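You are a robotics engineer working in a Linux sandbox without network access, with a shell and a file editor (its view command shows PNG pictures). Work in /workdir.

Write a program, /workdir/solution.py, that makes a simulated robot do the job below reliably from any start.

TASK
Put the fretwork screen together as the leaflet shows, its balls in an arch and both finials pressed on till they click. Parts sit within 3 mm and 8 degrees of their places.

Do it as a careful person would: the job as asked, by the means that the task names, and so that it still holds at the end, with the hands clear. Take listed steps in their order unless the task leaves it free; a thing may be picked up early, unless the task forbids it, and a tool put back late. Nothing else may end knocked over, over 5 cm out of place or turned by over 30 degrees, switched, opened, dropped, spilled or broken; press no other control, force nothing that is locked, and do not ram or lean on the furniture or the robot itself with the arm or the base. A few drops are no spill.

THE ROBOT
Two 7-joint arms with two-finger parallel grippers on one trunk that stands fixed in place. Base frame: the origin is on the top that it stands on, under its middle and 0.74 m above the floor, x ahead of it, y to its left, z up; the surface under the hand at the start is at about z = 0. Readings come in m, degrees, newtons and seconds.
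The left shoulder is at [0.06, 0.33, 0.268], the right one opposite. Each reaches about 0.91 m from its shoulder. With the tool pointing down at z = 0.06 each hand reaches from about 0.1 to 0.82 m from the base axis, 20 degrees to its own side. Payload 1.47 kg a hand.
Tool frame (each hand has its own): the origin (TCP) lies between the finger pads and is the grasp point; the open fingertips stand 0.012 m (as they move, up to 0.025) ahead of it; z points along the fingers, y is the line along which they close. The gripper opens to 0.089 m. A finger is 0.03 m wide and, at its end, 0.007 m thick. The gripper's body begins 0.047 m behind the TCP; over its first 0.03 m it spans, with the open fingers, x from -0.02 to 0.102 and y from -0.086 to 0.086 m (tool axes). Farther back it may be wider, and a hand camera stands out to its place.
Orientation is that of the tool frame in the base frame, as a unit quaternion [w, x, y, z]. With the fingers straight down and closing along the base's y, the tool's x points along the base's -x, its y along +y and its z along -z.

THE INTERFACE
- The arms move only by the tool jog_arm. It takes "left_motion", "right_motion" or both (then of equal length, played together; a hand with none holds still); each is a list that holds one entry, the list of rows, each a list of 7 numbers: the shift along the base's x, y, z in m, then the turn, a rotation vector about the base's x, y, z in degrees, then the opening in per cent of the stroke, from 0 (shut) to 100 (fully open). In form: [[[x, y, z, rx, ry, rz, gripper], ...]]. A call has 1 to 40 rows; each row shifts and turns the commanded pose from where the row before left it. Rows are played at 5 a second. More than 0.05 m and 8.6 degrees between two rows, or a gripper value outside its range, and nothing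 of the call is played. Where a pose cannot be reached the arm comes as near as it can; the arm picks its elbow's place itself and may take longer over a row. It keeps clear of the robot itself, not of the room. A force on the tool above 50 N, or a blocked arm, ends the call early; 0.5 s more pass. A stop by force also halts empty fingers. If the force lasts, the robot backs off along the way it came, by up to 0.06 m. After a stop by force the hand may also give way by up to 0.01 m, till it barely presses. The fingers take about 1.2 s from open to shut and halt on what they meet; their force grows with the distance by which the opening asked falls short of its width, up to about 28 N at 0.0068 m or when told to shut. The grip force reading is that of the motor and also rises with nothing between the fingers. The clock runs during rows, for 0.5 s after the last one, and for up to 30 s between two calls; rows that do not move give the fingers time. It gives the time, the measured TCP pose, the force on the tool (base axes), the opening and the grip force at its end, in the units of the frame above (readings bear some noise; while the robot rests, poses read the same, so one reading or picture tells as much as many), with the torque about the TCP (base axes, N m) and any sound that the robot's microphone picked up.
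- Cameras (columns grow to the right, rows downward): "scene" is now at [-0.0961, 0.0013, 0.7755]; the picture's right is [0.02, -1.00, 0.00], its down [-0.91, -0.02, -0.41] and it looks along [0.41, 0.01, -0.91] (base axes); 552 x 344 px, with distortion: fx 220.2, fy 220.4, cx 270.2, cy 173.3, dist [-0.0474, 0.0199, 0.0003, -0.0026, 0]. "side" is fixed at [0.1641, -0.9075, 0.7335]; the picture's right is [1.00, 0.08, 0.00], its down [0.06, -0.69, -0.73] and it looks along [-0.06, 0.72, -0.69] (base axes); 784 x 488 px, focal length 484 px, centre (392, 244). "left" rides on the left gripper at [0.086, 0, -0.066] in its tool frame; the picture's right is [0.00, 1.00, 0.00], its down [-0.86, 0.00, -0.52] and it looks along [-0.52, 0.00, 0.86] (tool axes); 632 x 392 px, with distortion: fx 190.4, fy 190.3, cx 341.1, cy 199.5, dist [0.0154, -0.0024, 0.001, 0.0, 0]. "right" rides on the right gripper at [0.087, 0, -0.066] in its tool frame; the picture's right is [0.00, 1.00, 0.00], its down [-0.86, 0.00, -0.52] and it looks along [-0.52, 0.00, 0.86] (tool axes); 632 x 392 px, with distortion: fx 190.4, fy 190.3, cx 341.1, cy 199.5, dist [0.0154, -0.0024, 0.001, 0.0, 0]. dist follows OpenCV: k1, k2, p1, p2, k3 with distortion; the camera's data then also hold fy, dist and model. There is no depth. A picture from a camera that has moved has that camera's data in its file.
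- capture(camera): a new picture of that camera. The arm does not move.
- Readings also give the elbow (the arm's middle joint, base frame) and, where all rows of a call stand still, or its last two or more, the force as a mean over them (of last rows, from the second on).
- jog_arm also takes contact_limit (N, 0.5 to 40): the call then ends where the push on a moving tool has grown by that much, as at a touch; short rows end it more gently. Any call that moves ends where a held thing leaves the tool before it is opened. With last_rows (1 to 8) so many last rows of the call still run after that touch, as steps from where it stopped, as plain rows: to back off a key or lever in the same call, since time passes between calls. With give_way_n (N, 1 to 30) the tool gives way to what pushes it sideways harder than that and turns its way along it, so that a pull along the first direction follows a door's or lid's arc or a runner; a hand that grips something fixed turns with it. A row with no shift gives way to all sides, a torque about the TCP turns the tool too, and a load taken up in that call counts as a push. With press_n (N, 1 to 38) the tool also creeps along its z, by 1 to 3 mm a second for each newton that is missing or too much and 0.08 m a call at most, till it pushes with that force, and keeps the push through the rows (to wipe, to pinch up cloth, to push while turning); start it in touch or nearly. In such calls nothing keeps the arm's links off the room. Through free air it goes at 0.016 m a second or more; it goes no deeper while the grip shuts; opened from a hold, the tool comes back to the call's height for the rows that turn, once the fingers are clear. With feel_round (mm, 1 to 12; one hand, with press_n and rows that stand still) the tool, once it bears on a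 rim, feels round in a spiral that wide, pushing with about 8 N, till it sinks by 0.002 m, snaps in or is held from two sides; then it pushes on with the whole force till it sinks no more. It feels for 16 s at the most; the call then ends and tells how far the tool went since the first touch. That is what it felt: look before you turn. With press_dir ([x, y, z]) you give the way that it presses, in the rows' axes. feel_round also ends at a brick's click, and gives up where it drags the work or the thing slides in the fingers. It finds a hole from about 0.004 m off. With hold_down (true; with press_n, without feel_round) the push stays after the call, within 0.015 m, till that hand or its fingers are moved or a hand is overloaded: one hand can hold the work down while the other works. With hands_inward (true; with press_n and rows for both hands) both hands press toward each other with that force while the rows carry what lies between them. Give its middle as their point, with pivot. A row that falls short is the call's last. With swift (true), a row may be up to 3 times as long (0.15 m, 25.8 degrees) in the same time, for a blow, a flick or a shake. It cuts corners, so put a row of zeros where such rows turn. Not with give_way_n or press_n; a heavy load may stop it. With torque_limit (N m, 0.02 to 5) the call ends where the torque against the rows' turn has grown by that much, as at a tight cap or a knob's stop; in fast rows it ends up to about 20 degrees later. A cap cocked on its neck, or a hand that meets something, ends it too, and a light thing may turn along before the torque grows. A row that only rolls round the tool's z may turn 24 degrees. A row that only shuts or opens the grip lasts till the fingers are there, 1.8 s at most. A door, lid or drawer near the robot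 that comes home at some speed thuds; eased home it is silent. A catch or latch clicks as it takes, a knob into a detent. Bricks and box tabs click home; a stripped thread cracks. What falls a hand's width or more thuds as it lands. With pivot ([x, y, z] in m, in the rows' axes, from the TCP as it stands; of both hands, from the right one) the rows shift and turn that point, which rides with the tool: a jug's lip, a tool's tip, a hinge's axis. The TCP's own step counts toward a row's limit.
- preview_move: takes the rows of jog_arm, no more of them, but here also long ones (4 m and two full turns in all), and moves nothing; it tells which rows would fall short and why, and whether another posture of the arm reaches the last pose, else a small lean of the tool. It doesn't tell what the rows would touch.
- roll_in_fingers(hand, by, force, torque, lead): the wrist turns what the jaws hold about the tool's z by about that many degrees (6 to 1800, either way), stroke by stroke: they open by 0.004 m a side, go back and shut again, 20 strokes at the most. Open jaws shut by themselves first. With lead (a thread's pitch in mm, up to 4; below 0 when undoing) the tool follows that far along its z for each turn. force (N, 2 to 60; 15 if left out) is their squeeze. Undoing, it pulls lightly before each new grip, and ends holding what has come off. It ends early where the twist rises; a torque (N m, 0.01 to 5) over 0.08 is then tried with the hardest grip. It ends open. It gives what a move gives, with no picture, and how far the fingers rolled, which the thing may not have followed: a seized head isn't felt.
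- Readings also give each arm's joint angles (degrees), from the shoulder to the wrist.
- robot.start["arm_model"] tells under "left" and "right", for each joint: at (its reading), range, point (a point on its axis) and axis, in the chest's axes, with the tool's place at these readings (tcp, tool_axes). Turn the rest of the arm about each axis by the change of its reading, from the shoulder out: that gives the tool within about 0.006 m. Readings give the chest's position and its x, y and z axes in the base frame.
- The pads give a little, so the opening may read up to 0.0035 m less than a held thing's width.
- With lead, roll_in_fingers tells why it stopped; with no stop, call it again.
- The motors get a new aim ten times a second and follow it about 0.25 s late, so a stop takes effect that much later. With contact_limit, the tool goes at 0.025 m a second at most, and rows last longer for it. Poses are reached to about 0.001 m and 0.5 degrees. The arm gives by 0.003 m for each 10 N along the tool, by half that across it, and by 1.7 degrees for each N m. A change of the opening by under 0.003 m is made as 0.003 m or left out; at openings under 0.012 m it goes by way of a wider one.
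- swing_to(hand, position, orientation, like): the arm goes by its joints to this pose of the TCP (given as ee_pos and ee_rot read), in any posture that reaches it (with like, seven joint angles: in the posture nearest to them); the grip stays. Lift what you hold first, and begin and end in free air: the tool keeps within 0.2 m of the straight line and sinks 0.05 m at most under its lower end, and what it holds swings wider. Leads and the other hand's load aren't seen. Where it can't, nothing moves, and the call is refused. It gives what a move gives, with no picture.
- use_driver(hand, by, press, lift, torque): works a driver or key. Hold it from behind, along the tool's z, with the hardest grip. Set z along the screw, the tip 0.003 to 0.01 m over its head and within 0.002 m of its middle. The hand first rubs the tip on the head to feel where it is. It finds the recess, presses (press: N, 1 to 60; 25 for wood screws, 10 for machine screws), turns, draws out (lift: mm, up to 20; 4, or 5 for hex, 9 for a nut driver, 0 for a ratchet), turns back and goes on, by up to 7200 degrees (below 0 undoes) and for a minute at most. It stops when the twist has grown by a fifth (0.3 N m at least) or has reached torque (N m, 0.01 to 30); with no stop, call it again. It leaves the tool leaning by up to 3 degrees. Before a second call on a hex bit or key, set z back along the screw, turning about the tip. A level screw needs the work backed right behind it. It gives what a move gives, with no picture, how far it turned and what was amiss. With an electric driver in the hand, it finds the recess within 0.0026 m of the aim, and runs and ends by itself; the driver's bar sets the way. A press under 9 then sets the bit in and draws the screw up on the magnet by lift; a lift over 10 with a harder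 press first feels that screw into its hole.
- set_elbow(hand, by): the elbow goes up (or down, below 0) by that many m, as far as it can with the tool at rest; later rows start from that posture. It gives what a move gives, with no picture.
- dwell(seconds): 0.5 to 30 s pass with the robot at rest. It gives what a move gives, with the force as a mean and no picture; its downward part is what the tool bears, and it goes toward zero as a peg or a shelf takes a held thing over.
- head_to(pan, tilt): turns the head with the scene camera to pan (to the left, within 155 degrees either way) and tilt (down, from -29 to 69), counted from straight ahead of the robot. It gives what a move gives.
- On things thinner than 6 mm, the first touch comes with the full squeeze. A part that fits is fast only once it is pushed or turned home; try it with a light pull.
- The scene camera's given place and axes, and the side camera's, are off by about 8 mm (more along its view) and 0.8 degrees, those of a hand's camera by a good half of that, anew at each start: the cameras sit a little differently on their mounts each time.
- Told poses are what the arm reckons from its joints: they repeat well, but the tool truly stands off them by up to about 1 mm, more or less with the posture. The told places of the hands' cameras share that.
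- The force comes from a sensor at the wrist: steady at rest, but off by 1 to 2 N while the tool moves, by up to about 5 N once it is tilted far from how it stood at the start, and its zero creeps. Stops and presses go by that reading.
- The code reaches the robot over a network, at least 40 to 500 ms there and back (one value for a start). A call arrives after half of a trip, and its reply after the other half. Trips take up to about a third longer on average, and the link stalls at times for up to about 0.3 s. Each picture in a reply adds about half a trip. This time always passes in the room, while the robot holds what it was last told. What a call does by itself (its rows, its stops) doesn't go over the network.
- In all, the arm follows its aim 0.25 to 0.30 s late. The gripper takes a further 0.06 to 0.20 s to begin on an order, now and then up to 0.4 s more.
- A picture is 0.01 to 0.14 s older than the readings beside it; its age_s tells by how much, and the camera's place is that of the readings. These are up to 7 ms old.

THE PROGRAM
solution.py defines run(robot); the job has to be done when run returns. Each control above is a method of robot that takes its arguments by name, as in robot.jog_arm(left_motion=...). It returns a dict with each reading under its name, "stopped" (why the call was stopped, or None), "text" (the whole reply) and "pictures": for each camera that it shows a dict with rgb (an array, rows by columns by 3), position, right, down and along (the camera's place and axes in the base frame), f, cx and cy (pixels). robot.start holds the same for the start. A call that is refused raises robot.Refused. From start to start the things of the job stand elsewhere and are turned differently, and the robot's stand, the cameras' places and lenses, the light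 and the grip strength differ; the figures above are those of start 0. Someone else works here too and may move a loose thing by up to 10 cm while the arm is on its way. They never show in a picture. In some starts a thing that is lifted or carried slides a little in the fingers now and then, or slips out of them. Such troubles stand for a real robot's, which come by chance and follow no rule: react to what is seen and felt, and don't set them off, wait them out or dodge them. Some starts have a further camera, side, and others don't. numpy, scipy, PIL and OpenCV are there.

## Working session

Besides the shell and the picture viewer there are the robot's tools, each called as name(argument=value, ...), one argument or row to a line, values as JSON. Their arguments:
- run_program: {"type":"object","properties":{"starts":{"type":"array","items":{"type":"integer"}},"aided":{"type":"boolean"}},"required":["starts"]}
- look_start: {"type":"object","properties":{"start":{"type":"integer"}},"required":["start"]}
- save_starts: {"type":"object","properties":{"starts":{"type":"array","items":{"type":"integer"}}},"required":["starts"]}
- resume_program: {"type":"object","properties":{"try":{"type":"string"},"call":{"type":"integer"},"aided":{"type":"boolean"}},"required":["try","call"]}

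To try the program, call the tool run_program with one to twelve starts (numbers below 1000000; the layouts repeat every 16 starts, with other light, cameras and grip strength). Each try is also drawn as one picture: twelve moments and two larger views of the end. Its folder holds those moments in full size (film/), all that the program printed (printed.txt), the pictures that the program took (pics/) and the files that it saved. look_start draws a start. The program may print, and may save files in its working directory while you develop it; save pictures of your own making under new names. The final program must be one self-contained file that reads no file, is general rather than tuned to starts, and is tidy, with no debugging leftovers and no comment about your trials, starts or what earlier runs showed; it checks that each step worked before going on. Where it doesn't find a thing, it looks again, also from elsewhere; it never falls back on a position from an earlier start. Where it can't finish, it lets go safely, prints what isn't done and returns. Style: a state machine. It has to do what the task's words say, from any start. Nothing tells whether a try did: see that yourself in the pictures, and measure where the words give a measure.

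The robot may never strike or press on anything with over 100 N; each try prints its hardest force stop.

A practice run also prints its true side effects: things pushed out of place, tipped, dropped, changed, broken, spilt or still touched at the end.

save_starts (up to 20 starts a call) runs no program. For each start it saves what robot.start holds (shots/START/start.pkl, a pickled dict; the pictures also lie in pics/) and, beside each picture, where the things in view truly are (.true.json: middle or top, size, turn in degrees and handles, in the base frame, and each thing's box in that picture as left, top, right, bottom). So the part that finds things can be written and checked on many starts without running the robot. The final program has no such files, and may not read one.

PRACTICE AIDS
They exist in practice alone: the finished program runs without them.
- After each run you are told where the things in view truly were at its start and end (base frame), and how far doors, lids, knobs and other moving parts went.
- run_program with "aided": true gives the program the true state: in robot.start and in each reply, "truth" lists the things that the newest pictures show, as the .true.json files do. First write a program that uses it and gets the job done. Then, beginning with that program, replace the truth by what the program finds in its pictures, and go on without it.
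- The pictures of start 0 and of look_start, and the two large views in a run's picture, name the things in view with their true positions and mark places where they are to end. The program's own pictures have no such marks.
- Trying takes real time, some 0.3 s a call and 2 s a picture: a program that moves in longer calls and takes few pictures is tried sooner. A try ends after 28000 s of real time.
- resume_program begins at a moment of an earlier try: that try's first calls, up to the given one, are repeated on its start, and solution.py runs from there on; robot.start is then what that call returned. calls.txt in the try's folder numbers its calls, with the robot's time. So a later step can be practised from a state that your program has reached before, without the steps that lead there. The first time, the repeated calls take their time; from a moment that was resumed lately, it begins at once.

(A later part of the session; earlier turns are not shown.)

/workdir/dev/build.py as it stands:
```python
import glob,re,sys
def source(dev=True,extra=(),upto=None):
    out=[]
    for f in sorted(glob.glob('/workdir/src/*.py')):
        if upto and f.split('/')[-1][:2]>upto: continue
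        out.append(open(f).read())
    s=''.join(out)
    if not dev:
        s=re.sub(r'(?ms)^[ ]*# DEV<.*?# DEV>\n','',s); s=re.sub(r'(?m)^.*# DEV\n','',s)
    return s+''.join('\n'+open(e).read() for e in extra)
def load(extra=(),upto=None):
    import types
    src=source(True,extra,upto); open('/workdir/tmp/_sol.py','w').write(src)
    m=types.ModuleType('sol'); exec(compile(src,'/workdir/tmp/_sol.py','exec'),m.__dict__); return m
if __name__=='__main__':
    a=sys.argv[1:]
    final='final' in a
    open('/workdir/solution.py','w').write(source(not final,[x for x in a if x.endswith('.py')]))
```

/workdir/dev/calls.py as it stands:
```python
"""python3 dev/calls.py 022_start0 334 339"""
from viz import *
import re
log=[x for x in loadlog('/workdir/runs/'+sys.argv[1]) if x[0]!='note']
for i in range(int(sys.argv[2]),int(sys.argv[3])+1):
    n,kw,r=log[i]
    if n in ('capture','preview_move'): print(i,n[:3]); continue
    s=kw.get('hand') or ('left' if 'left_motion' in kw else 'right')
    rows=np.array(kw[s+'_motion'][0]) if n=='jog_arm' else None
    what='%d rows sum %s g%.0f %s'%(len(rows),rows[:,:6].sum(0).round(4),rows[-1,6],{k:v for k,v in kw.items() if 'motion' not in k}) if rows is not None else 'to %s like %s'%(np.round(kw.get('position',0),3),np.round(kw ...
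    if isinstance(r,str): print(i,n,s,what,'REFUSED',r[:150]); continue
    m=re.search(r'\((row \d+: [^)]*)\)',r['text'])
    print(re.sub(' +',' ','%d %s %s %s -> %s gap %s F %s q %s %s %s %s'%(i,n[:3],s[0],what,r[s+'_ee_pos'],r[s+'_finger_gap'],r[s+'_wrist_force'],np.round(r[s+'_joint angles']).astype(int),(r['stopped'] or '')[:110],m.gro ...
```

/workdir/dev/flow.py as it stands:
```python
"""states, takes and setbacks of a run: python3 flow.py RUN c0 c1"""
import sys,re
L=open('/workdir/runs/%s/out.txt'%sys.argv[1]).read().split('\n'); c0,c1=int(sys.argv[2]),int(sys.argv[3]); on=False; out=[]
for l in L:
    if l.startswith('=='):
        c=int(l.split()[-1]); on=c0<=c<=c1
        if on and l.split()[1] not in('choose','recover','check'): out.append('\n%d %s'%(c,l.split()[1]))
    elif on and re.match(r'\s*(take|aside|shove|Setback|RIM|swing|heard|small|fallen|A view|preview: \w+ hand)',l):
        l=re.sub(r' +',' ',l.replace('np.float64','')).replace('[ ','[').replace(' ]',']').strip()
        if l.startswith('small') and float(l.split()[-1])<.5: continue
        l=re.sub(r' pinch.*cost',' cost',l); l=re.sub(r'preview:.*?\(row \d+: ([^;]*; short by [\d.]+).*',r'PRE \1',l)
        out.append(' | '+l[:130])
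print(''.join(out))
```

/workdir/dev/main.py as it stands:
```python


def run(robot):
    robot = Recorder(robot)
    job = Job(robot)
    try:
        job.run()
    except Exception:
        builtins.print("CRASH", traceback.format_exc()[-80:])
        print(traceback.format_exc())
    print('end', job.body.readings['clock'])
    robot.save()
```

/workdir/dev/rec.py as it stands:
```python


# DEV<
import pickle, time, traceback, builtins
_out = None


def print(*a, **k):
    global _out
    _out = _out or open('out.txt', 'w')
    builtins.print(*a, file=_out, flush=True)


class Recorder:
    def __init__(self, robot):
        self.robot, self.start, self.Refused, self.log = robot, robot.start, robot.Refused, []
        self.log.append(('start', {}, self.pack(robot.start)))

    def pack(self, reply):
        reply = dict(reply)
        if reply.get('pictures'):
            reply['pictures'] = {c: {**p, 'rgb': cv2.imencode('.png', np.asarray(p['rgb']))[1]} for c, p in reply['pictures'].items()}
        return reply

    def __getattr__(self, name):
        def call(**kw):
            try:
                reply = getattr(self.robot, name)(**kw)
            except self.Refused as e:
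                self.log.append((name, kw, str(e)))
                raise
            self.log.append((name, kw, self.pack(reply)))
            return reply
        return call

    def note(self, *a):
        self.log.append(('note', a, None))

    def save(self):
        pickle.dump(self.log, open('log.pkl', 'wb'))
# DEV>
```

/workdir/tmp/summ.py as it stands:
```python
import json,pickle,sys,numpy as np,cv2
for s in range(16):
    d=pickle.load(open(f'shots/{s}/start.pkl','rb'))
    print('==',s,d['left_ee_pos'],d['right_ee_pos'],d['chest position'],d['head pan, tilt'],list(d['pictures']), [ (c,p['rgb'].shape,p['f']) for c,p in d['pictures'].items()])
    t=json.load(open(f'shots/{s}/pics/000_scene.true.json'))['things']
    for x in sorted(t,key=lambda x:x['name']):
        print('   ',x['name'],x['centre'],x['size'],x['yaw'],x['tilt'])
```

```bash
cd /workdir/dev; python3 flow.py 030_start42 365 415 | cut -c1-200; python3 calls.py 030_start42 372 402 | cut -c1-330; python3 flow.py 030_start47 470 520 | cut -c1-200
```

```text
371 place | swing refused [93. -14. -74. 133. -11. 98. -156.] | swing refused [91. -27. -75. 134. 1. 85. -144.] | swing refused [91. -14. -88. 144. 1. 82. -167.] | swing refused [63. -27. -44. 142. 12
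381 place | swing refused [78. -15. -76. 133. 10. 82. -142.] | swing refused [78. -33. -40. 148. -1. 72. -120.] | swing refused [86. -38. -35. 141. -19. 81. 26.] | swing refused [82. -8. -85. 145. 2. 
389 place | swing refused [74. -8. -83. 141. -5. 68. -148.] | swing refused [71. -24. -86. 148. 2. 69. -116.] | swing refused [103. -14. -80. 128. -6. 83. -148.] | swing refused [69. -39. -52. 147. 12
399 put_aside | aside ball [0.123 -0.496 0.001] -> [0.23 -0.58 0.]
412 search | small ball [0.2299 -0.5802 0.0154] 1 0.88
372 swi r to [0.231 -0.445 0.073] like [75. 14. -122. 155. 27. 69. -167.] -> [0.23, -0.4455, 0.0727] gap 0.0344 F [-0.6, 0.4, 1.2] q [72 15 -119 154 27 70 -169] 
373 swing_to right to [ 0.28  -0.281  0.18 ] like [  93.  -14.  -74.  133.  -11.   98. -156.] REFUSED it found no way there; nothing moved
374 swing_to right to [ 0.305 -0.202  0.185] like [  91.  -27.  -75.  134.    1.   85. -144.] REFUSED it found no way there; nothing moved
375 swing_to right to [ 0.255 -0.275  0.111] like [  91.  -14.  -88.  144.    1.   82. -167.] REFUSED it found no way there; nothing moved
376 swing_to right to [ 0.356 -0.146  0.21 ] like [  63.  -27.  -44.  142.   12.   61. -117.] REFUSED it found no way there; nothing moved
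377 swing_to right to [ 0.32  -0.183  0.188] like [  82.  -17.  -67.  134.   11.   82. -105.] REFUSED it found no way there; nothing moved
378 swing_to right to [ 0.293 -0.294  0.099] like [ 66.  -9. -79. 147.  17.  72. -41.] REFUSED it found no way there; nothing moved
379 swing_to right to [ 0.245 -0.334  0.087] like [ 76.  -5. -91. 148.   7.  77. -57.] REFUSED it found no way there; nothing moved
380 swing_to right to [ 0.236 -0.305  0.077] like [ 86. -11. -87. 150.  -2.  74. -46.] REFUSED it found no way there; nothing moved
381 jog r 4 rows sum [0. 0. 0. 0. 0. 0.] g0 {} -> [0.23, -0.4455, 0.0727] gap 0.0344 F [-0.5, 0.4, 1.1] q [72 15 -119 154 27 70 -169] 
382 swing_to right to [ 0.345 -0.252  0.173] like [  78.  -15.  -76.  133.   10.   82. -142.] REFUSED it found no way there; nothing moved
383 swing_to right to [ 0.237 -0.13   0.19 ] like [  78.  -33.  -40.  148.   -1.   72. -120.] REFUSED it found no way there; nothing moved
384 swing_to right to [ 0.269 -0.138  0.24 ] like [ 86. -38. -35. 141. -19.  81.  26.] REFUSED it found no way there; nothing moved
385 swing_to right to [ 0.252 -0.307  0.103] like [ 82.  -8. -85. 145.   2.  81. -52.] REFUSED it found no way there; nothing moved
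386 swing_to right to [ 0.292 -0.208  0.159] like [ 76. -36. -53. 148. -15.  72.  22.] REFUSED it found no way there; nothing moved
387 swing_to right to [ 0.299 -0.22   0.183] like [ 53. -34. -42. 149.   1.  71.  15.] REFUSED it found no way there; nothing moved
388 jog r 4 rows sum [0. 0. 0. 0. 0. 0.] g0 {} -> [0.23, -0.4455, 0.0727] gap 0.0344 F [-0.6, 0.4, 1.0] q [72 15 -119 154 27 70 -168] 
389 jog r 10 rows sum [0.0074 -0.0272 0.0413 0. 0. 0. ] g0 {'contact_limit': 12} -> [0.2375, -0.4723, 0.1134] gap 0.0344 F [-0.5, 0.3, 1.1] q [70 18 -122 148 25 78 -169] 
390 swing_to right to [ 0.339 -0.368  0.095] like [  74.   -8.  -83.  141.   -5.   68. -148.] REFUSED it found no way there; nothing moved
391 swing_to right to [ 0.296 -0.307  0.095] like [  71.  -24.  -86.  148.    2.   69. -116.] REFUSED it found no way there; nothing moved
392 swing_to right to [ 0.346 -0.206  0.169] like [ 103.  -14.  -80.  128.   -6.   83. -148.] REFUSED it found no way there; nothing moved
393 swing_to right to [ 0.346 -0.136  0.234] like [ 69. -39. -52. 147.  12.  57. -92.] REFUSED it found no way there; nothing moved
394 swing_to right to [ 0.332 -0.211  0.148] like [  83.  -21.  -79.  140.   12.   72. -131.] REFUSED it found no way there; nothing moved
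395 swing_to right to [ 0.361 -0.308  0.126] like [  81.  -14.  -89.  137.    8.   72. -145.] REFUSED it found no way there; nothing moved
396 swing_to right to [ 0.28  -0.244  0.164] like [ 61. -35. -48. 150.  -9.  76.  -1.] REFUSED it found no way there; nothing moved
397 swing_to right to [ 0.236 -0.303  0.077] like [ 72. -15. -78. 153.  -1.  71. -81.] REFUSED it found no way there; nothing moved
398 jog r 4 rows sum [0. 0. 0. 0. 0. 0.] g0 {} -> [0.2374, -0.4723, 0.1134] gap 0.0344 F [-0.4, 0.4, 1.3] q [70 18 -122 148 25 78 -169] 
399 jog r 10 rows sum [0.0074 -0.0272 0.0413 0. 0. 0. ] g0 {'contact_limit': 12} -> [0.2442, -0.4991, 0.1542] gap 0.0344 F [-0.9, 0.5, 1.0] q [68 18 -124 140 22 86 -168] 
400 pre
401 jog r 7 rows sum [-0.0159 -0.0839 -0.1047 -19.7091 -0.5552 -38.179 ] g0 {} -> [0.2286, -0.583, 0.0497] gap 0.0344 F [-0.3, 0.3, 0.4] q [57 8 -119 154 30 42 -147] 
402 pre

480 place | Setback: the right hand cannot get there
481 place | Setback: the right hand cannot get there
483 place | Setback: the right hand cannot get there
485 put_aside | aside finial [0.11 -0.178 0.014] -> [0.327 -0.031 0.015] | swing refused [-20. 46. 80. 163. 47. -51. 116.] | PRE the arm would meet the robot's body; short by 0.028 | swing refused [-4
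518 search | small finial [0.3096 -0.0163 0.0118] 98 0.91
```

```bash
cd /workdir; python3 dev/build.py dev/rec.py dev/main.py; rm -rf tmp/src_031; cp -r src tmp/src_031
```

```text
(no output)
```

run_program(
  starts=[44,51,52,53,54,55,56,57,58,59],
  aided=true,
)

```text
start 44: the program ran to its end; ended at 925 s after 538 calls; force stops 0; side effects: none; picture: runs/031_start44/film.png
truly, at the start (base frame, m): low spindle middle [0.292, 0.168, 0.086], turned -62.0 degrees; maple ball middle [0.34, -0.54, 0.016], turned -125.0 degrees; middle spindle middle [0.236, 0.274, 0.086], turned -62.0 degrees; maple ball middle [0.334, -0.463, 0.016], turned 45.0 degrees; high spindle middle [0.321, 0.115, 0.086], turned -62.0 degrees; maple ball middle [0.347, -0.655, 0.016], turned 180.0 degrees; middle spindle middle [0.264, 0.221, 0.086], turned -62.0 degrees; maple ball middle [0.135, -0.688, 0.016], turned 139.0 degrees; low spindle middle [0.345, 0.229, 0.086], turned -62.0 degrees; maple ball middle [0.108, -0.606, 0.016], turned 105.0 degrees; end post middle [0.31, 0.296, 0.095], turned -62.0 degrees; end post middle [0.38, 0.163, 0.095], turned -62.0 degrees; top rail middle [0.312, -0.146, 0.009], turned -91.0 degrees; acorn finial middle [0.229, -0.661, 0.012], turned 37.0 degrees; acorn finial middle [0.09, -0.456, 0.012], turned 69.0 degrees; bottom rail middle [0.19, -0.15, 0.013], turned -90.0 degrees
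truly, at the end (base frame, m): low spindle middle [0.19, -0.25, 0.086], turned -16.0 degrees; maple ball middle [0.19, -0.1, 0.094], turned 17.0 degrees; middle spindle middle [0.19, -0.1, 0.086], turned -80.0 degrees; maple ball middle [0.19, -0.15, 0.12], turned -91.0 degrees; high spindle middle [0.19, -0.15, 0.086], turned 14.0 degrees; maple ball middle [0.19, -0.051, 0.068], turned -86.0 degrees; middle spindle middle [0.191, -0.2, 0.086], turned -92.0 degrees; maple ball middle [0.191, -0.25, 0.068], turned -163.0 degrees; low spindle middle [0.19, -0.05, 0.086], turned -76.0 degrees; maple ball middle [0.19, -0.201, 0.094], turned -162.0 degrees; end post middle [0.191, 0.005, 0.095], turned -90.0 degrees; end post middle [0.19, -0.306, 0.095], turned -90.0 degrees; top rail middle [0.191, -0.15, 0.16], turned -90.0 degrees; acorn finial middle [0.191, 0.005, 0.189], turned 12.0 degrees; acorn finial middle [0.19, -0.306, 0.189], turned -48.0 degrees

start 51: the program ran to its end; ended at 1208 s after 771 calls; force stops 0; side effects: none; picture: runs/031_start51/film.png
truly, at the start (base frame, m): low spindle middle [0.185, 0.254, 0.086], turned -83.0 degrees; maple ball middle [0.122, -0.249, 0.016], turned -165.0 degrees; middle spindle middle [0.171, 0.374, 0.086], turned -83.0 degrees; maple ball middle [0.246, -0.493, 0.028], turned 59.0 degrees; high spindle middle [0.192, 0.195, 0.086], turned -83.0 degrees; maple ball middle [0.256, -0.324, 0.028], turned -31.0 degrees; middle spindle middle [0.178, 0.314, 0.086], turned -83.0 degrees; maple ball middle [0.328, -0.436, 0.016], turned 79.0 degrees; low spindle middle [0.256, 0.293, 0.086], turned -83.0 degrees; maple ball middle [0.242, -0.577, 0.016], turned -156.0 degrees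; end post middle [0.247, 0.367, 0.095], turned -83.0 degrees; end post middle [0.264, 0.219, 0.095], turned -83.0 degrees; top rail middle [0.26, -0.038, 0.009], turned -95.0 degrees; acorn finial middle [0.114, -0.416, 0.012], turned 86.0 degrees; acorn finial middle [0.13, -0.522, 0.012], turned 110.0 degrees; bottom rail middle [0.19, -0.05, 0.013], turned -90.0 degrees
truly, at the end (base frame, m): low spindle middle [0.191, -0.15, 0.086], turned -21.0 degrees; maple ball middle [0.191, -0.05, 0.12], turned 120.0 degrees; middle spindle middle [0.191, 0.0, 0.086], turned -81.0 degrees; maple ball middle [0.19, 0.05, 0.068], turned 112.0 degrees; high spindle middle [0.191, -0.05, 0.086], turned -54.0 degrees; maple ball middle [0.191, 0.0, 0.094], turned -4.0 degrees; middle spindle middle [0.191, -0.1, 0.086], turned -83.0 degrees; maple ball middle [0.19, -0.099, 0.094], turned 124.0 degrees; low spindle middle [0.191, 0.05, 0.086], turned -113.0 degrees; maple ball middle [0.19, -0.15, 0.068], turned -91.0 degrees; end post middle [0.191, 0.105, 0.095], turned -89.0 degrees; end post middle [0.191, -0.205, 0.095], turned -89.0 degrees; top rail middle [0.19, -0.05, 0.16], turned -90.0 degrees; acorn finial middle [0.191, -0.205, 0.189], turned -137.0 degrees; acorn finial middle [0.191, 0.105, 0.189], turned -7.0 degrees

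start 52: the program ran to its end; ended at 1062 s after 542 calls; force stops 0; side effects: none; picture: runs/031_start52/film.png
truly, at the start (base frame, m): low spindle middle [0.225, 0.213, 0.086], turned -80.0 degrees; maple ball middle [0.265, -0.266, 0.017], turned -39.0 degrees; middle spindle middle [0.204, 0.331, 0.086], turned -80.0 degrees; maple ball middle [0.114, -0.495, 0.016], turned -162.0 degrees; high spindle middle [0.235, 0.154, 0.086], turned -80.0 degrees; maple ball middle [0.139, -0.591, 0.016], turned 80.0 degrees; middle spindle middle [0.214, 0.272, 0.086], turned -80.0 degrees; maple ball middle [0.205, -0.676, 0.016], turned -5.0 degrees; low spindle middle [0.293, 0.255, 0.086], turned -80.0 degrees; maple ball middle [0.219, -0.438, 0.028], turned -153.0 degrees; end post middle [0.28, 0.329, 0.095], turned -80.0 degrees; end post middle [0.306, 0.181, 0.095], turned -80.0 degrees; top rail middle [0.356, -0.122, 0.009], turned 90.0 degrees; acorn finial middle [0.279, -0.146, 0.012], turned -177.0 degrees; acorn finial middle [0.343, -0.416, 0.012], turned -144.0 degrees; leaflet middle [0.505, -0.366, 0.133], turned -90.0 degrees
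truly, at the end (base frame, m): low spindle middle [0.191, -0.25, 0.086], turned 5.0 degrees; maple ball middle [0.191, -0.151, 0.12], turned -78.0 degrees; middle spindle middle [0.191, -0.1, 0.086], turned -143.0 degrees; maple ball middle [0.19, -0.201, 0.094], turned -97.0 degrees; high spindle middle [0.19, -0.15, 0.086], turned -112.0 degrees; maple ball middle [0.191, -0.05, 0.068], turned -157.0 degrees; middle spindle middle [0.191, -0.2, 0.086], turned -100.0 degrees; maple ball middle [0.19, -0.25, 0.068], turned 105.0 degrees; low spindle middle [0.19, -0.05, 0.086], turned -111.0 degrees; maple ball middle [0.191, -0.1, 0.094], turned -80.0 degrees; end post middle [0.19, 0.005, 0.095], turned -180.0 degrees; end post middle [0.19, -0.305, 0.095], turned 0.0 degrees; top rail middle [0.19, -0.15, 0.16], turned 90.0 degrees; acorn finial middle [0.19, -0.305, 0.189], turned 71.0 degrees; acorn finial middle [0.19, 0.006, 0.189], turned 7.0 degrees

start 53: the program ran to its end; ended at 934 s after 604 calls; force stops 0; side effects: none; picture: runs/031_start53/film.png
truly, at the start (base frame, m): low spindle middle [0.249, 0.218, 0.086], turned -101.0 degrees; maple ball middle [0.201, -0.366, 0.02], turned 179.0 degrees; middle spindle middle [0.272, 0.336, 0.086], turned -101.0 degrees; maple ball middle [0.339, -0.418, 0.016], turned 123.0 degrees; high spindle middle [0.238, 0.159, 0.086], turned -101.0 degrees; maple ball middle [0.185, -0.658, 0.016], turned 168.0 degrees; middle spindle middle [0.26, 0.277, 0.086], turned -101.0 degrees; maple ball middle [0.342, -0.482, 0.016], turned 55.0 degrees; low spindle middle [0.328, 0.233, 0.086], turned -101.0 degrees; maple ball middle [0.105, -0.635, 0.016], turned -60.0 degrees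; end post middle [0.342, 0.307, 0.095], turned -101.0 degrees; end post middle [0.314, 0.16, 0.095], turned -101.0 degrees; top rail middle [0.297, -0.111, 0.009], turned -91.0 degrees; acorn finial middle [0.271, -0.671, 0.012], turned -121.0 degrees; acorn finial middle [0.137, -0.551, 0.012], turned 11.0 degrees; bottom rail middle [0.19, -0.15, 0.013], turned -90.0 degrees
truly, at the end (base frame, m): low spindle middle [0.19, -0.25, 0.086], turned -5.0 degrees; maple ball middle [0.19, -0.151, 0.12], turned 73.0 degrees; middle spindle middle [0.19, -0.1, 0.086], turned 109.0 degrees; maple ball middle [0.191, -0.1, 0.094], turned 91.0 degrees; high spindle middle [0.19, -0.15, 0.086], turned -83.0 degrees; maple ball middle [0.189, -0.25, 0.068], turned -43.0 degrees; middle spindle middle [0.19, -0.2, 0.086], turned 94.0 degrees; maple ball middle [0.19, -0.2, 0.094], turned 163.0 degrees; low spindle middle [0.191, -0.05, 0.086], turned -149.0 degrees; maple ball middle [0.191, -0.051, 0.068], turned 19.0 degrees; end post middle [0.191, 0.005, 0.095], turned -90.0 degrees; end post middle [0.19, -0.305, 0.095], turned 0.0 degrees; top rail middle [0.19, -0.15, 0.16], turned -90.0 degrees; acorn finial middle [0.191, 0.005, 0.189], turned -11.0 degrees; acorn finial middle [0.19, -0.305, 0.189], turned -64.0 degrees

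start 54: the program ran to its end; ended at 861 s after 576 calls; force stops 0; side effects: none; picture: runs/031_start54/film.png
truly, at the start (base frame, m): low spindle middle [0.177, 0.183, 0.086], turned -84.0 degrees; maple ball middle [0.275, -0.178, 0.016], turned -65.0 degrees; middle spindle middle [0.165, 0.302, 0.086], turned -84.0 degrees; maple ball middle [0.246, -0.559, 0.028], turned 13.0 degrees; high spindle middle [0.183, 0.123, 0.086], turned -84.0 degrees; maple ball middle [0.122, -0.502, 0.016], turned -43.0 degrees; middle spindle middle [0.171, 0.243, 0.086], turned -84.0 degrees; maple ball middle [0.197, -0.737, 0.017], turned -1.0 degrees; low spindle middle [0.249, 0.22, 0.086], turned -84.0 degrees; maple ball middle [0.145, -0.651, 0.016], turned -31.0 degrees; end post middle [0.241, 0.295, 0.095], turned -84.0 degrees; end post middle [0.256, 0.146, 0.095], turned -84.0 degrees; top rail middle [0.481, 0.058, 0.009], turned -86.0 degrees; acorn finial middle [0.145, -0.583, 0.02], turned 158.0 degrees; acorn finial middle [0.351, -0.471, 0.012], turned 15.0 degrees; peg board middle [0.241, -0.52, 0.011], turned -91.0 degrees
truly, at the end (base frame, m): low spindle middle [0.19, -0.25, 0.086], turned 4.0 degrees; maple ball middle [0.19, -0.101, 0.094], turned -68.0 degrees; middle spindle middle [0.191, -0.101, 0.086], turned -83.0 degrees; maple ball middle [0.19, -0.051, 0.068], turned -23.0 degrees; high spindle middle [0.19, -0.151, 0.086], turned -87.0 degrees; maple ball middle [0.19, -0.2, 0.094], turned 20.0 degrees; middle spindle middle [0.191, -0.2, 0.086], turned -115.0 degrees; maple ball middle [0.19, -0.15, 0.12], turned -122.0 degrees; low spindle middle [0.191, -0.051, 0.086], turned -68.0 degrees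; maple ball middle [0.19, -0.251, 0.068], turned -168.0 degrees; end post middle [0.191, 0.004, 0.095], turned -90.0 degrees; end post middle [0.191, -0.305, 0.095], turned -89.0 degrees; top rail middle [0.19, -0.15, 0.16], turned -90.0 degrees; acorn finial middle [0.191, -0.305, 0.189], turned -66.0 degrees; acorn finial middle [0.191, 0.004, 0.189], turned -7.0 degrees

start 55: the program ran to its end; ended at 856 s after 589 calls; force stops 0; side effects: none; picture: runs/031_start55/film.png
truly, at the start (base frame, m): low spindle middle [0.175, 0.511, 0.086], turned -113.0 degrees; maple ball middle [0.353, 0.185, 0.016], turned 118.0 degrees; middle spindle middle [0.222, 0.621, 0.086], turned -113.0 degrees; maple ball middle [0.356, -0.207, 0.016], turned 162.0 degrees; high spindle middle [0.152, 0.455, 0.086], turned -113.0 degrees; maple ball middle [0.326, -0.263, 0.016], turned 13.0 degrees; middle spindle middle [0.199, 0.566, 0.086], turned -113.0 degrees; maple ball middle [0.256, -0.382, 0.016], turned 141.0 degrees; low spindle middle [0.256, 0.509, 0.086], turned -113.0 degrees; maple ball middle [0.272, -0.302, 0.028], turned -9.0 degrees; end post middle [0.285, 0.578, 0.095], turned -113.0 degrees; end post middle [0.226, 0.44, 0.095], turned -113.0 degrees; top rail middle [0.275, 0.147, 0.009], turned -83.0 degrees; acorn finial middle [0.117, 0.023, 0.012], turned -79.0 degrees; acorn finial middle [0.125, -0.112, 0.012], turned 76.0 degrees; leaflet middle [0.494, -0.1, 0.133], turned -87.0 degrees
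truly, at the end (base frame, m): low spindle middle [0.191, 0.05, 0.086], turned 102.0 degrees; maple ball middle [0.19, 0.149, 0.12], turned 73.0 degrees; middle spindle middle [0.191, 0.2, 0.086], turned 96.0 degrees; maple ball middle [0.191, 0.2, 0.094], turned -108.0 degrees; high spindle middle [0.19, 0.15, 0.086], turned 97.0 degrees; maple ball middle [0.19, 0.1, 0.094], turned 80.0 degrees; middle spindle middle [0.191, 0.1, 0.086], turned 98.0 degrees; maple ball middle [0.191, 0.049, 0.068], turned -120.0 degrees; low spindle middle [0.191, 0.249, 0.086], turned 68.0 degrees; maple ball middle [0.191, 0.249, 0.068], turned 161.0 degrees; end post middle [0.191, 0.304, 0.095], turned -90.0 degrees; end post middle [0.191, -0.005, 0.095], turned 90.0 degrees; top rail middle [0.191, 0.15, 0.16], turned -90.0 degrees; acorn finial middle [0.191, 0.304, 0.189], turned 12.0 degrees; acorn finial middle [0.191, -0.005, 0.189], turned -32.0 degrees

start 56: the program ran to its end; ended at 1160 s after 692 calls; force stops 0; side effects: none; picture: runs/031_start56/film.png
truly, at the start (base frame, m): low spindle middle [0.231, 0.421, 0.086], turned -63.0 degrees; maple ball middle [0.095, 0.075, 0.016], turned -137.0 degrees; middle spindle middle [0.177, 0.528, 0.086], turned -63.0 degrees; maple ball middle [0.234, -0.195, 0.028], turned 166.0 degrees; high spindle middle [0.258, 0.367, 0.086], turned -63.0 degrees; maple ball middle [0.168, -0.361, 0.017], turned -106.0 degrees; middle spindle middle [0.204, 0.474, 0.086], turned -63.0 degrees; maple ball middle [0.116, -0.249, 0.016], turned -89.0 degrees; low spindle middle [0.284, 0.481, 0.086], turned -63.0 degrees; maple ball middle [0.227, -0.489, 0.016], turned 139.0 degrees; end post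 middle [0.25, 0.548, 0.095], turned -63.0 degrees; end post middle [0.318, 0.415, 0.095], turned -63.0 degrees; top rail middle [0.426, 0.148, 0.009], turned 40.0 degrees; acorn finial middle [0.315, -0.411, 0.024], turned 103.0 degrees; acorn finial middle [0.097, -0.128, 0.012], turned -53.0 degrees; leaflet middle [0.486, -0.24, 0.133], turned -96.0 degrees
truly, at the end (base frame, m): low spindle middle [0.19, -0.05, 0.086], turned -135.0 degrees; maple ball middle [0.19, 0.0, 0.094], turned -91.0 degrees; middle spindle middle [0.19, 0.1, 0.086], turned 131.0 degrees; maple ball middle [0.19, 0.15, 0.068], turned 83.0 degrees; high spindle middle [0.191, 0.05, 0.086], turned -108.0 degrees; maple ball middle [0.191, 0.05, 0.12], turned -26.0 degrees; middle spindle middle [0.19, 0.0, 0.086], turned -124.0 degrees; maple ball middle [0.191, 0.1, 0.094], turned -176.0 degrees; low spindle middle [0.191, 0.15, 0.086], turned -79.0 degrees; maple ball middle [0.191, -0.051, 0.068], turned 114.0 degrees; end post middle [0.19, 0.205, 0.095], turned 0.0 degrees; end post middle [0.191, -0.105, 0.095], turned 180.0 degrees; top rail middle [0.19, 0.05, 0.16], turned 90.0 degrees; acorn finial middle [0.191, -0.105, 0.189], turned -68.0 degrees; acorn finial middle [0.19, 0.205, 0.189], turned -16.0 degrees

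start 57: the program ran to its end; ended at 993 s after 576 calls; force stops 0; side effects: none; picture: runs/031_start57/film.png
truly, at the start (base frame, m): low spindle middle [0.316, 0.265, 0.086], turned -105.0 degrees; maple ball middle [0.197, -0.577, 0.028], turned -174.0 degrees; middle spindle middle [0.348, 0.381, 0.086], turned -105.0 degrees; maple ball middle [0.262, -0.434, 0.028], turned -113.0 degrees; high spindle middle [0.301, 0.207, 0.086], turned -105.0 degrees; maple ball middle [0.336, -0.563, 0.016], turned -117.0 degrees; middle spindle middle [0.332, 0.323, 0.086], turned -105.0 degrees; maple ball middle [0.337, -0.475, 0.016], turned 34.0 degrees; low spindle middle [0.397, 0.274, 0.086], turned -105.0 degrees; maple ball middle [0.119, -0.574, 0.016], turned 170.0 degrees; end post middle [0.416, 0.346, 0.095], turned -105.0 degrees; end post middle [0.377, 0.202, 0.095], turned -105.0 degrees; top rail middle [0.307, -0.078, 0.009], turned -88.0 degrees; acorn finial middle [0.318, -0.316, 0.012], turned -36.0 degrees; acorn finial middle [0.219, -0.642, 0.012], turned 45.0 degrees; peg board middle [0.23, -0.46, 0.011], turned -90.0 degrees
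truly, at the end (base frame, m): low spindle middle [0.19, -0.2, 0.086], turned 12.0 degrees; maple ball middle [0.191, -0.15, 0.094], turned -46.0 degrees; middle spindle middle [0.19, -0.15, 0.086], turned -156.0 degrees; maple ball middle [0.19, -0.101, 0.12], turned -114.0 degrees; high spindle middle [0.19, -0.1, 0.086], turned -166.0 degrees; maple ball middle [0.191, -0.2, 0.068], turned -27.0 degrees; middle spindle middle [0.191, -0.05, 0.086], turned -81.0 degrees; maple ball middle [0.19, -0.051, 0.094], turned 2.0 degrees; low spindle middle [0.191, 0.0, 0.086], turned -139.0 degrees; maple ball middle [0.191, 0.0, 0.068], turned -178.0 degrees; end post middle [0.191, 0.055, 0.095], turned -180.0 degrees; end post middle [0.19, -0.255, 0.095], turned -90.0 degrees; top rail middle [0.19, -0.1, 0.16], turned -90.0 degrees; acorn finial middle [0.191, 0.055, 0.189], turned 10.0 degrees; acorn finial middle [0.19, -0.255, 0.189], turned 57.0 degrees

start 58: the program ran to its end; ended at 848 s after 541 calls; force stops 0; side effects: none; picture: runs/031_start58/film.png
truly, at the start (base frame, m): low spindle middle [0.257, 0.324, 0.086], turned -110.0 degrees; maple ball middle [0.327, -0.552, 0.016], turned -33.0 degrees; middle spindle middle [0.297, 0.437, 0.086], turned -110.0 degrees; maple ball middle [0.304, -0.245, 0.016], turned 131.0 degrees; high spindle middle [0.236, 0.267, 0.086], turned -110.0 degrees; maple ball middle [0.154, -0.577, 0.016], turned -172.0 degrees; middle spindle middle [0.277, 0.38, 0.086], turned -110.0 degrees; maple ball middle [0.122, -0.496, 0.016], turned 92.0 degrees; low spindle middle [0.337, 0.326, 0.086], turned -110.0 degrees; maple ball middle [0.174, -0.282, 0.028], turned -73.0 degrees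; end post middle [0.363, 0.397, 0.095], turned -110.0 degrees; end post middle [0.312, 0.256, 0.095], turned -110.0 degrees; top rail middle [0.323, -0.016, 0.009], turned -90.0 degrees; acorn finial middle [0.125, -0.224, 0.012], turned -170.0 degrees; acorn finial middle [0.258, -0.516, 0.024], turned -93.0 degrees; leaflet middle [0.496, -0.38, 0.133], turned -89.0 degrees
truly, at the end (base frame, m): low spindle middle [0.191, -0.15, 0.086], turned -158.0 degrees; maple ball middle [0.191, 0.05, 0.068], turned -7.0 degrees; middle spindle middle [0.19, -0.001, 0.086], turned 100.0 degrees; maple ball middle [0.19, -0.05, 0.12], turned 130.0 degrees; high spindle middle [0.19, -0.05, 0.086], turned -95.0 degrees; maple ball middle [0.19, -0.15, 0.068], turned -148.0 degrees; middle spindle middle [0.191, -0.1, 0.086], turned -97.0 degrees; maple ball middle [0.191, -0.101, 0.094], turned 107.0 degrees; low spindle middle [0.191, 0.05, 0.086], turned -160.0 degrees; maple ball middle [0.19, 0.0, 0.094], turned -52.0 degrees; end post middle [0.191, 0.105, 0.095], turned -180.0 degrees; end post middle [0.191, -0.205, 0.095], turned -180.0 degrees; top rail middle [0.191, -0.05, 0.16], turned -90.0 degrees; acorn finial middle [0.191, 0.105, 0.189], turned -17.0 degrees; acorn finial middle [0.191, -0.205, 0.189], turned -86.0 degrees

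start 59: the program ran to its end; ended at 1120 s after 633 calls; force stops 0; side effects: none; picture: runs/031_start59/film.png
truly, at the start (base frame, m): low spindle middle [0.217, 0.237, 0.086], turned -112.0 degrees; maple ball middle [0.116, -0.42, 0.017], turned 54.0 degrees; middle spindle middle [0.261, 0.349, 0.086], turned -112.0 degrees; maple ball middle [0.108, -0.588, 0.016], turned -10.0 degrees; high spindle middle [0.195, 0.181, 0.086], turned -112.0 degrees; maple ball middle [0.324, -0.542, 0.016], turned 52.0 degrees; middle spindle middle [0.239, 0.293, 0.086], turned -112.0 degrees; maple ball middle [0.273, -0.676, 0.016], turned 168.0 degrees; low spindle middle [0.298, 0.237, 0.086], turned -112.0 degrees; maple ball middle [0.306, -0.317, 0.016], turned 156.0 degrees; end post middle [0.326, 0.307, 0.095], turned -112.0 degrees; end post middle [0.27, 0.168, 0.095], turned -112.0 degrees; top rail middle [0.311, -0.092, 0.009], turned 97.0 degrees; acorn finial middle [0.255, -0.622, 0.024], turned -118.0 degrees; acorn finial middle [0.109, -0.459, 0.012], turned -84.0 degrees; bottom rail middle [0.19, -0.15, 0.013], turned -90.0 degrees
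truly, at the end (base frame, m): low spindle middle [0.1, -0.251, 0.019], turned -86.0 degrees; maple ball middle [0.369, -0.66, 0.017], turned 1.0 degrees; middle spindle middle [0.191, -0.1, 0.086], turned 170.0 degrees; maple ball middle [0.108, -0.588, 0.016], turned -10.0 degrees; high spindle middle [0.191, -0.15, 0.086], turned -128.0 degrees; maple ball middle [0.324, -0.542, 0.016], turned 52.0 degrees; middle spindle middle [0.191, -0.199, 0.086], turned 168.0 degrees; maple ball middle [0.273, -0.676, 0.016], turned 168.0 degrees; low spindle middle [0.191, -0.25, 0.086], turned -82.0 degrees; maple ball middle [0.306, -0.317, 0.016], turned 156.0 degrees; end post middle [0.325, 0.307, 0.095], turned -112.0 degrees; end post middle [0.27, 0.168, 0.095], turned -112.0 degrees; top rail middle [0.311, -0.092, 0.009], turned 97.0 degrees; acorn finial middle [0.255, -0.622, 0.024], turned -118.0 degrees; acorn finial middle [0.109, -0.459, 0.012], turned -84.0 degrees; bottom rail middle [0.191, -0.15, 0.013], turned -90.0 degrees
```

```bash
cd /workdir/dev; python3 summ.py '031_*' 30 2>&1 | cut -c1-900; python3 flow.py 031_start59 150 640 | cut -c1-260 | head -90
```

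```text
031_start51 ['The screen is together.'] end 1208.0 | put92 sea105 put135 sea149 slid513 ref513 [513 right hand cannot get there] ref525 [525 right hand cannot get there] ref528 [528 right hand cannot get there] put531 sea543 [568 right hand cannot get there] [608 right hand cannot get there] sea609 [622 right hand cannot get there] sea624 [637 right hand cannot get there] sea639 [652 right hand cannot get there] sea658 sea677 put700 sea712 
031_start52 ['The screen is together.'] end 1061.9 | sea79 [332 ball is no longer where it was] sea339 slid387 
031_start53 ['The screen is together.'] end 933.8 | put92 sea105 ref131x6 RIM214x2 ref349 [495 something is in way of finial] sea505 
031_start54 ['The screen is together.'] end 861.0 | [79 there is no room to grip top rail] sea79 [94 top rail is no longer where it was] sea100 sea113 RIM163x2 
031_start55 ['The screen is together.'] end 855.9 | put87 sea100 put123 sea136 slid313 slid547 
031_start56 ['The screen is together.'] end 1159.8 | put88 sea101 put127 sea138 put162 ref162x4 sea180 ref391 [514 top rail is no longer where it was] sea521 [612 right hand cannot get there] [618 right hand cannot get there] [620 right hand cannot get there] put622 slid622 sea635 
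031_start57 ['The screen is together.'] end 992.4 | RIM116x2 [193 left hand did not get through: stopped in row 1] sea197 [436 top rail is no longer where it was] sea443 ref465x4 [465 right hand cannot get there] ref472 
031_start58 ['The screen is together.'] end 848.0 | put93 sea105 
031_start59 ['Not done: low spindle set in, post set in, post set in, ball'] end 1119.9 | sea78 put104 sea117 RIM167 slid167 RIM167 slid167 [210 low spindle is not in its seat] sea228 sea330 sea350 sea370 sea390 sea410 sea430 sea450 sea470 sea490 sea510 sea530 sea550 sea570 sea590 sea610 [630 no clear way for right arm to its rest] 
031_start44 ['The screen is together.'] end 925.3 | put463 sea476 

156 fetch | take low spindle left lean 15 cost 134 opening 0.034 z [-0.23 0.14 -0.96] yaw -30 q [9. -43. 19. 154. 10. 83. -11.]
167 place | RIM | RIM | Setback: the low spindle is not in its seat
228 search | fallen low spindle [0.0995 -0.2515 0.0181] 101.0 0.56
244 fetch | take low spindle left lean 15 cost 145 opening 0.034 z [-0.25 -0.06 -0.97] yaw 15 q [-1. -28. 13. 145. 12. 76. 20.]
255 place
270 fetch | take middle spindle left lean 15 cost 115 opening 0.034 z [-0.07 -0.24 -0.97] yaw 75 q [-6. -58. -3. 164. 11. 80. 65.]
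282 place
294 fetch | take middle spindle left lean 0 cost 63 opening 0.034 z [-0. 0.01 -1.] yaw 30 q [-3. -59. -1. 164. -2. 75. 26.]
305 place
320 free | shove low spindle right cost 257 from [0.1 -0.252 0.018] by [0.022 0.034 0.] z [0.59 -0.38 -0.71]
330 search | fallen low spindle [0.1015 -0.2524 0.0173] 98.9 0.55 | fallen low spindle [0.1327 -0.281 -0.0154] 34.2 0.39
343 free | shove low spindle right cost 268 from [0.102 -0.252 0.017] by [0.022 0.033 0.] z [0.59 -0.4 -0.71]
350 search | fallen low spindle [0.101 -0.2527 0.0168] 99.0 0.58 | fallen low spindle [0.1091 -0.2658 0.002] 127.5 0.35
363 free | shove low spindle right cost 265 from [0.101 -0.253 0.017] by [0.022 0.033 0.] z [0.59 -0.4 -0.71]
370 search | fallen low spindle [0.1008 -0.2526 0.0166] 99.2 0.6 | fallen low spindle [0.2214 -0.19 0.0509] 19.0 0.17
383 free | shove low spindle right cost 264 from [0.101 -0.253 0.017] by [0.022 0.033 0.] z [0.59 -0.39 -0.71]
390 search | fallen low spindle [0.1011 -0.2527 0.0166] 99.0 0.57 | fallen low spindle [0.1385 -0.2793 -0.0127] 33.4 0.39
403 free | shove low spindle right cost 265 from [0.101 -0.253 0.017] by [0.022 0.033 0.] z [0.59 -0.39 -0.71]
410 search | fallen low spindle [0.1012 -0.2526 0.0169] 99.1 0.58 | fallen low spindle [0.1323 -0.2815 -0.0154] 36.0 0.41
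423 free | shove low spindle right cost 265 from [0.101 -0.253 0.017] by [0.022 0.033 0.] z [0.59 -0.39 -0.71]
430 search | fallen low spindle [0.1011 -0.2529 0.0164] 99.0 0.57 | fallen low spindle [0.1351 -0.276 -0.0073] 145.5 0.41
443 free | shove low spindle right cost 265 from [0.101 -0.253 0.016] by [0.022 0.033 0.] z [0.59 -0.4 -0.71]
450 search | fallen low spindle [0.1013 -0.2524 0.017] 99.0 0.55 | fallen low spindle [0.1319 -0.2807 -0.0167] 33.8 0.4
463 free | shove low spindle right cost 267 from [0.101 -0.252 0.017] by [0.022 0.033 0.] z [0.59 -0.39 -0.71]
470 search | fallen low spindle [0.1015 -0.2522 0.0177] 99.1 0.59 | fallen low spindle [0.2198 -0.1832 0.0375] 21.9 0.24
483 free | shove low spindle right cost 268 from [0.101 -0.252 0.018] by [0.022 0.033 0.] z [0.59 -0.39 -0.71]
490 search | fallen low spindle [0.1011 -0.2528 0.0168] 99.0 0.58 | fallen low spindle [0.1338 -0.2812 -0.015] 34.3 0.4
503 free | shove low spindle right cost 265 from [0.101 -0.253 0.017] by [0.022 0.033 0.] z [0.59 -0.39 -0.71]
510 search | fallen low spindle [0.1012 -0.2525 0.0169] 98.9 0.58 | fallen low spindle [0.1331 -0.2737 -0.0056] 33.5 0.39
523 free | shove low spindle right cost 267 from [0.101 -0.253 0.017] by [0.022 0.033 0.] z [0.59 -0.39 -0.71]
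530 search | fallen low spindle [0.1013 -0.2525 0.017] 99.0 0.56 | fallen low spindle [0.132 -0.2732 -0.0052] 34.0 0.38
543 free | shove low spindle right cost 267 from [0.101 -0.252 0.017] by [0.022 0.033 0.] z [0.59 -0.39 -0.71]
550 search | fallen low spindle [0.101 -0.2525 0.0169] 98.9 0.59 | fallen low spindle [0.1336 -0.2802 -0.0147] 33.9 0.38
563 free | shove low spindle right cost 267 from [0.101 -0.253 0.017] by [0.022 0.033 0.] z [0.59 -0.39 -0.71]
570 search | fallen low spindle [0.1011 -0.2528 0.0169] 99.1 0.59 | fallen low spindle [0.1351 -0.2797 -0.0133] 33.8 0.41
583 free | shove low spindle right cost 264 from [0.101 -0.253 0.017] by [0.022 0.033 0.] z [0.59 -0.39 -0.71]
590 search | fallen low spindle [0.1009 -0.2524 0.017] 99.2 0.57 | fallen low spindle [0.0966 -0.2681 -0.0067] 49.8 0.35
603 free | shove low spindle right cost 265 from [0.101 -0.252 0.017] by [0.022 0.033 0.] z [0.59 -0.39 -0.71]
610 search | fallen low spindle [0.1012 -0.2524 0.0171] 99.0 0.57 | fallen low spindle [0.1309 -0.2731 -0.0059] 33.6 0.4
623 free | shove low spindle right cost 267 from [0.101 -0.252 0.017] by [0.022 0.033 0.] z [0.59 -0.39 -0.71]
630 finish | Setback: no clear way for the right arm to its rest
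```

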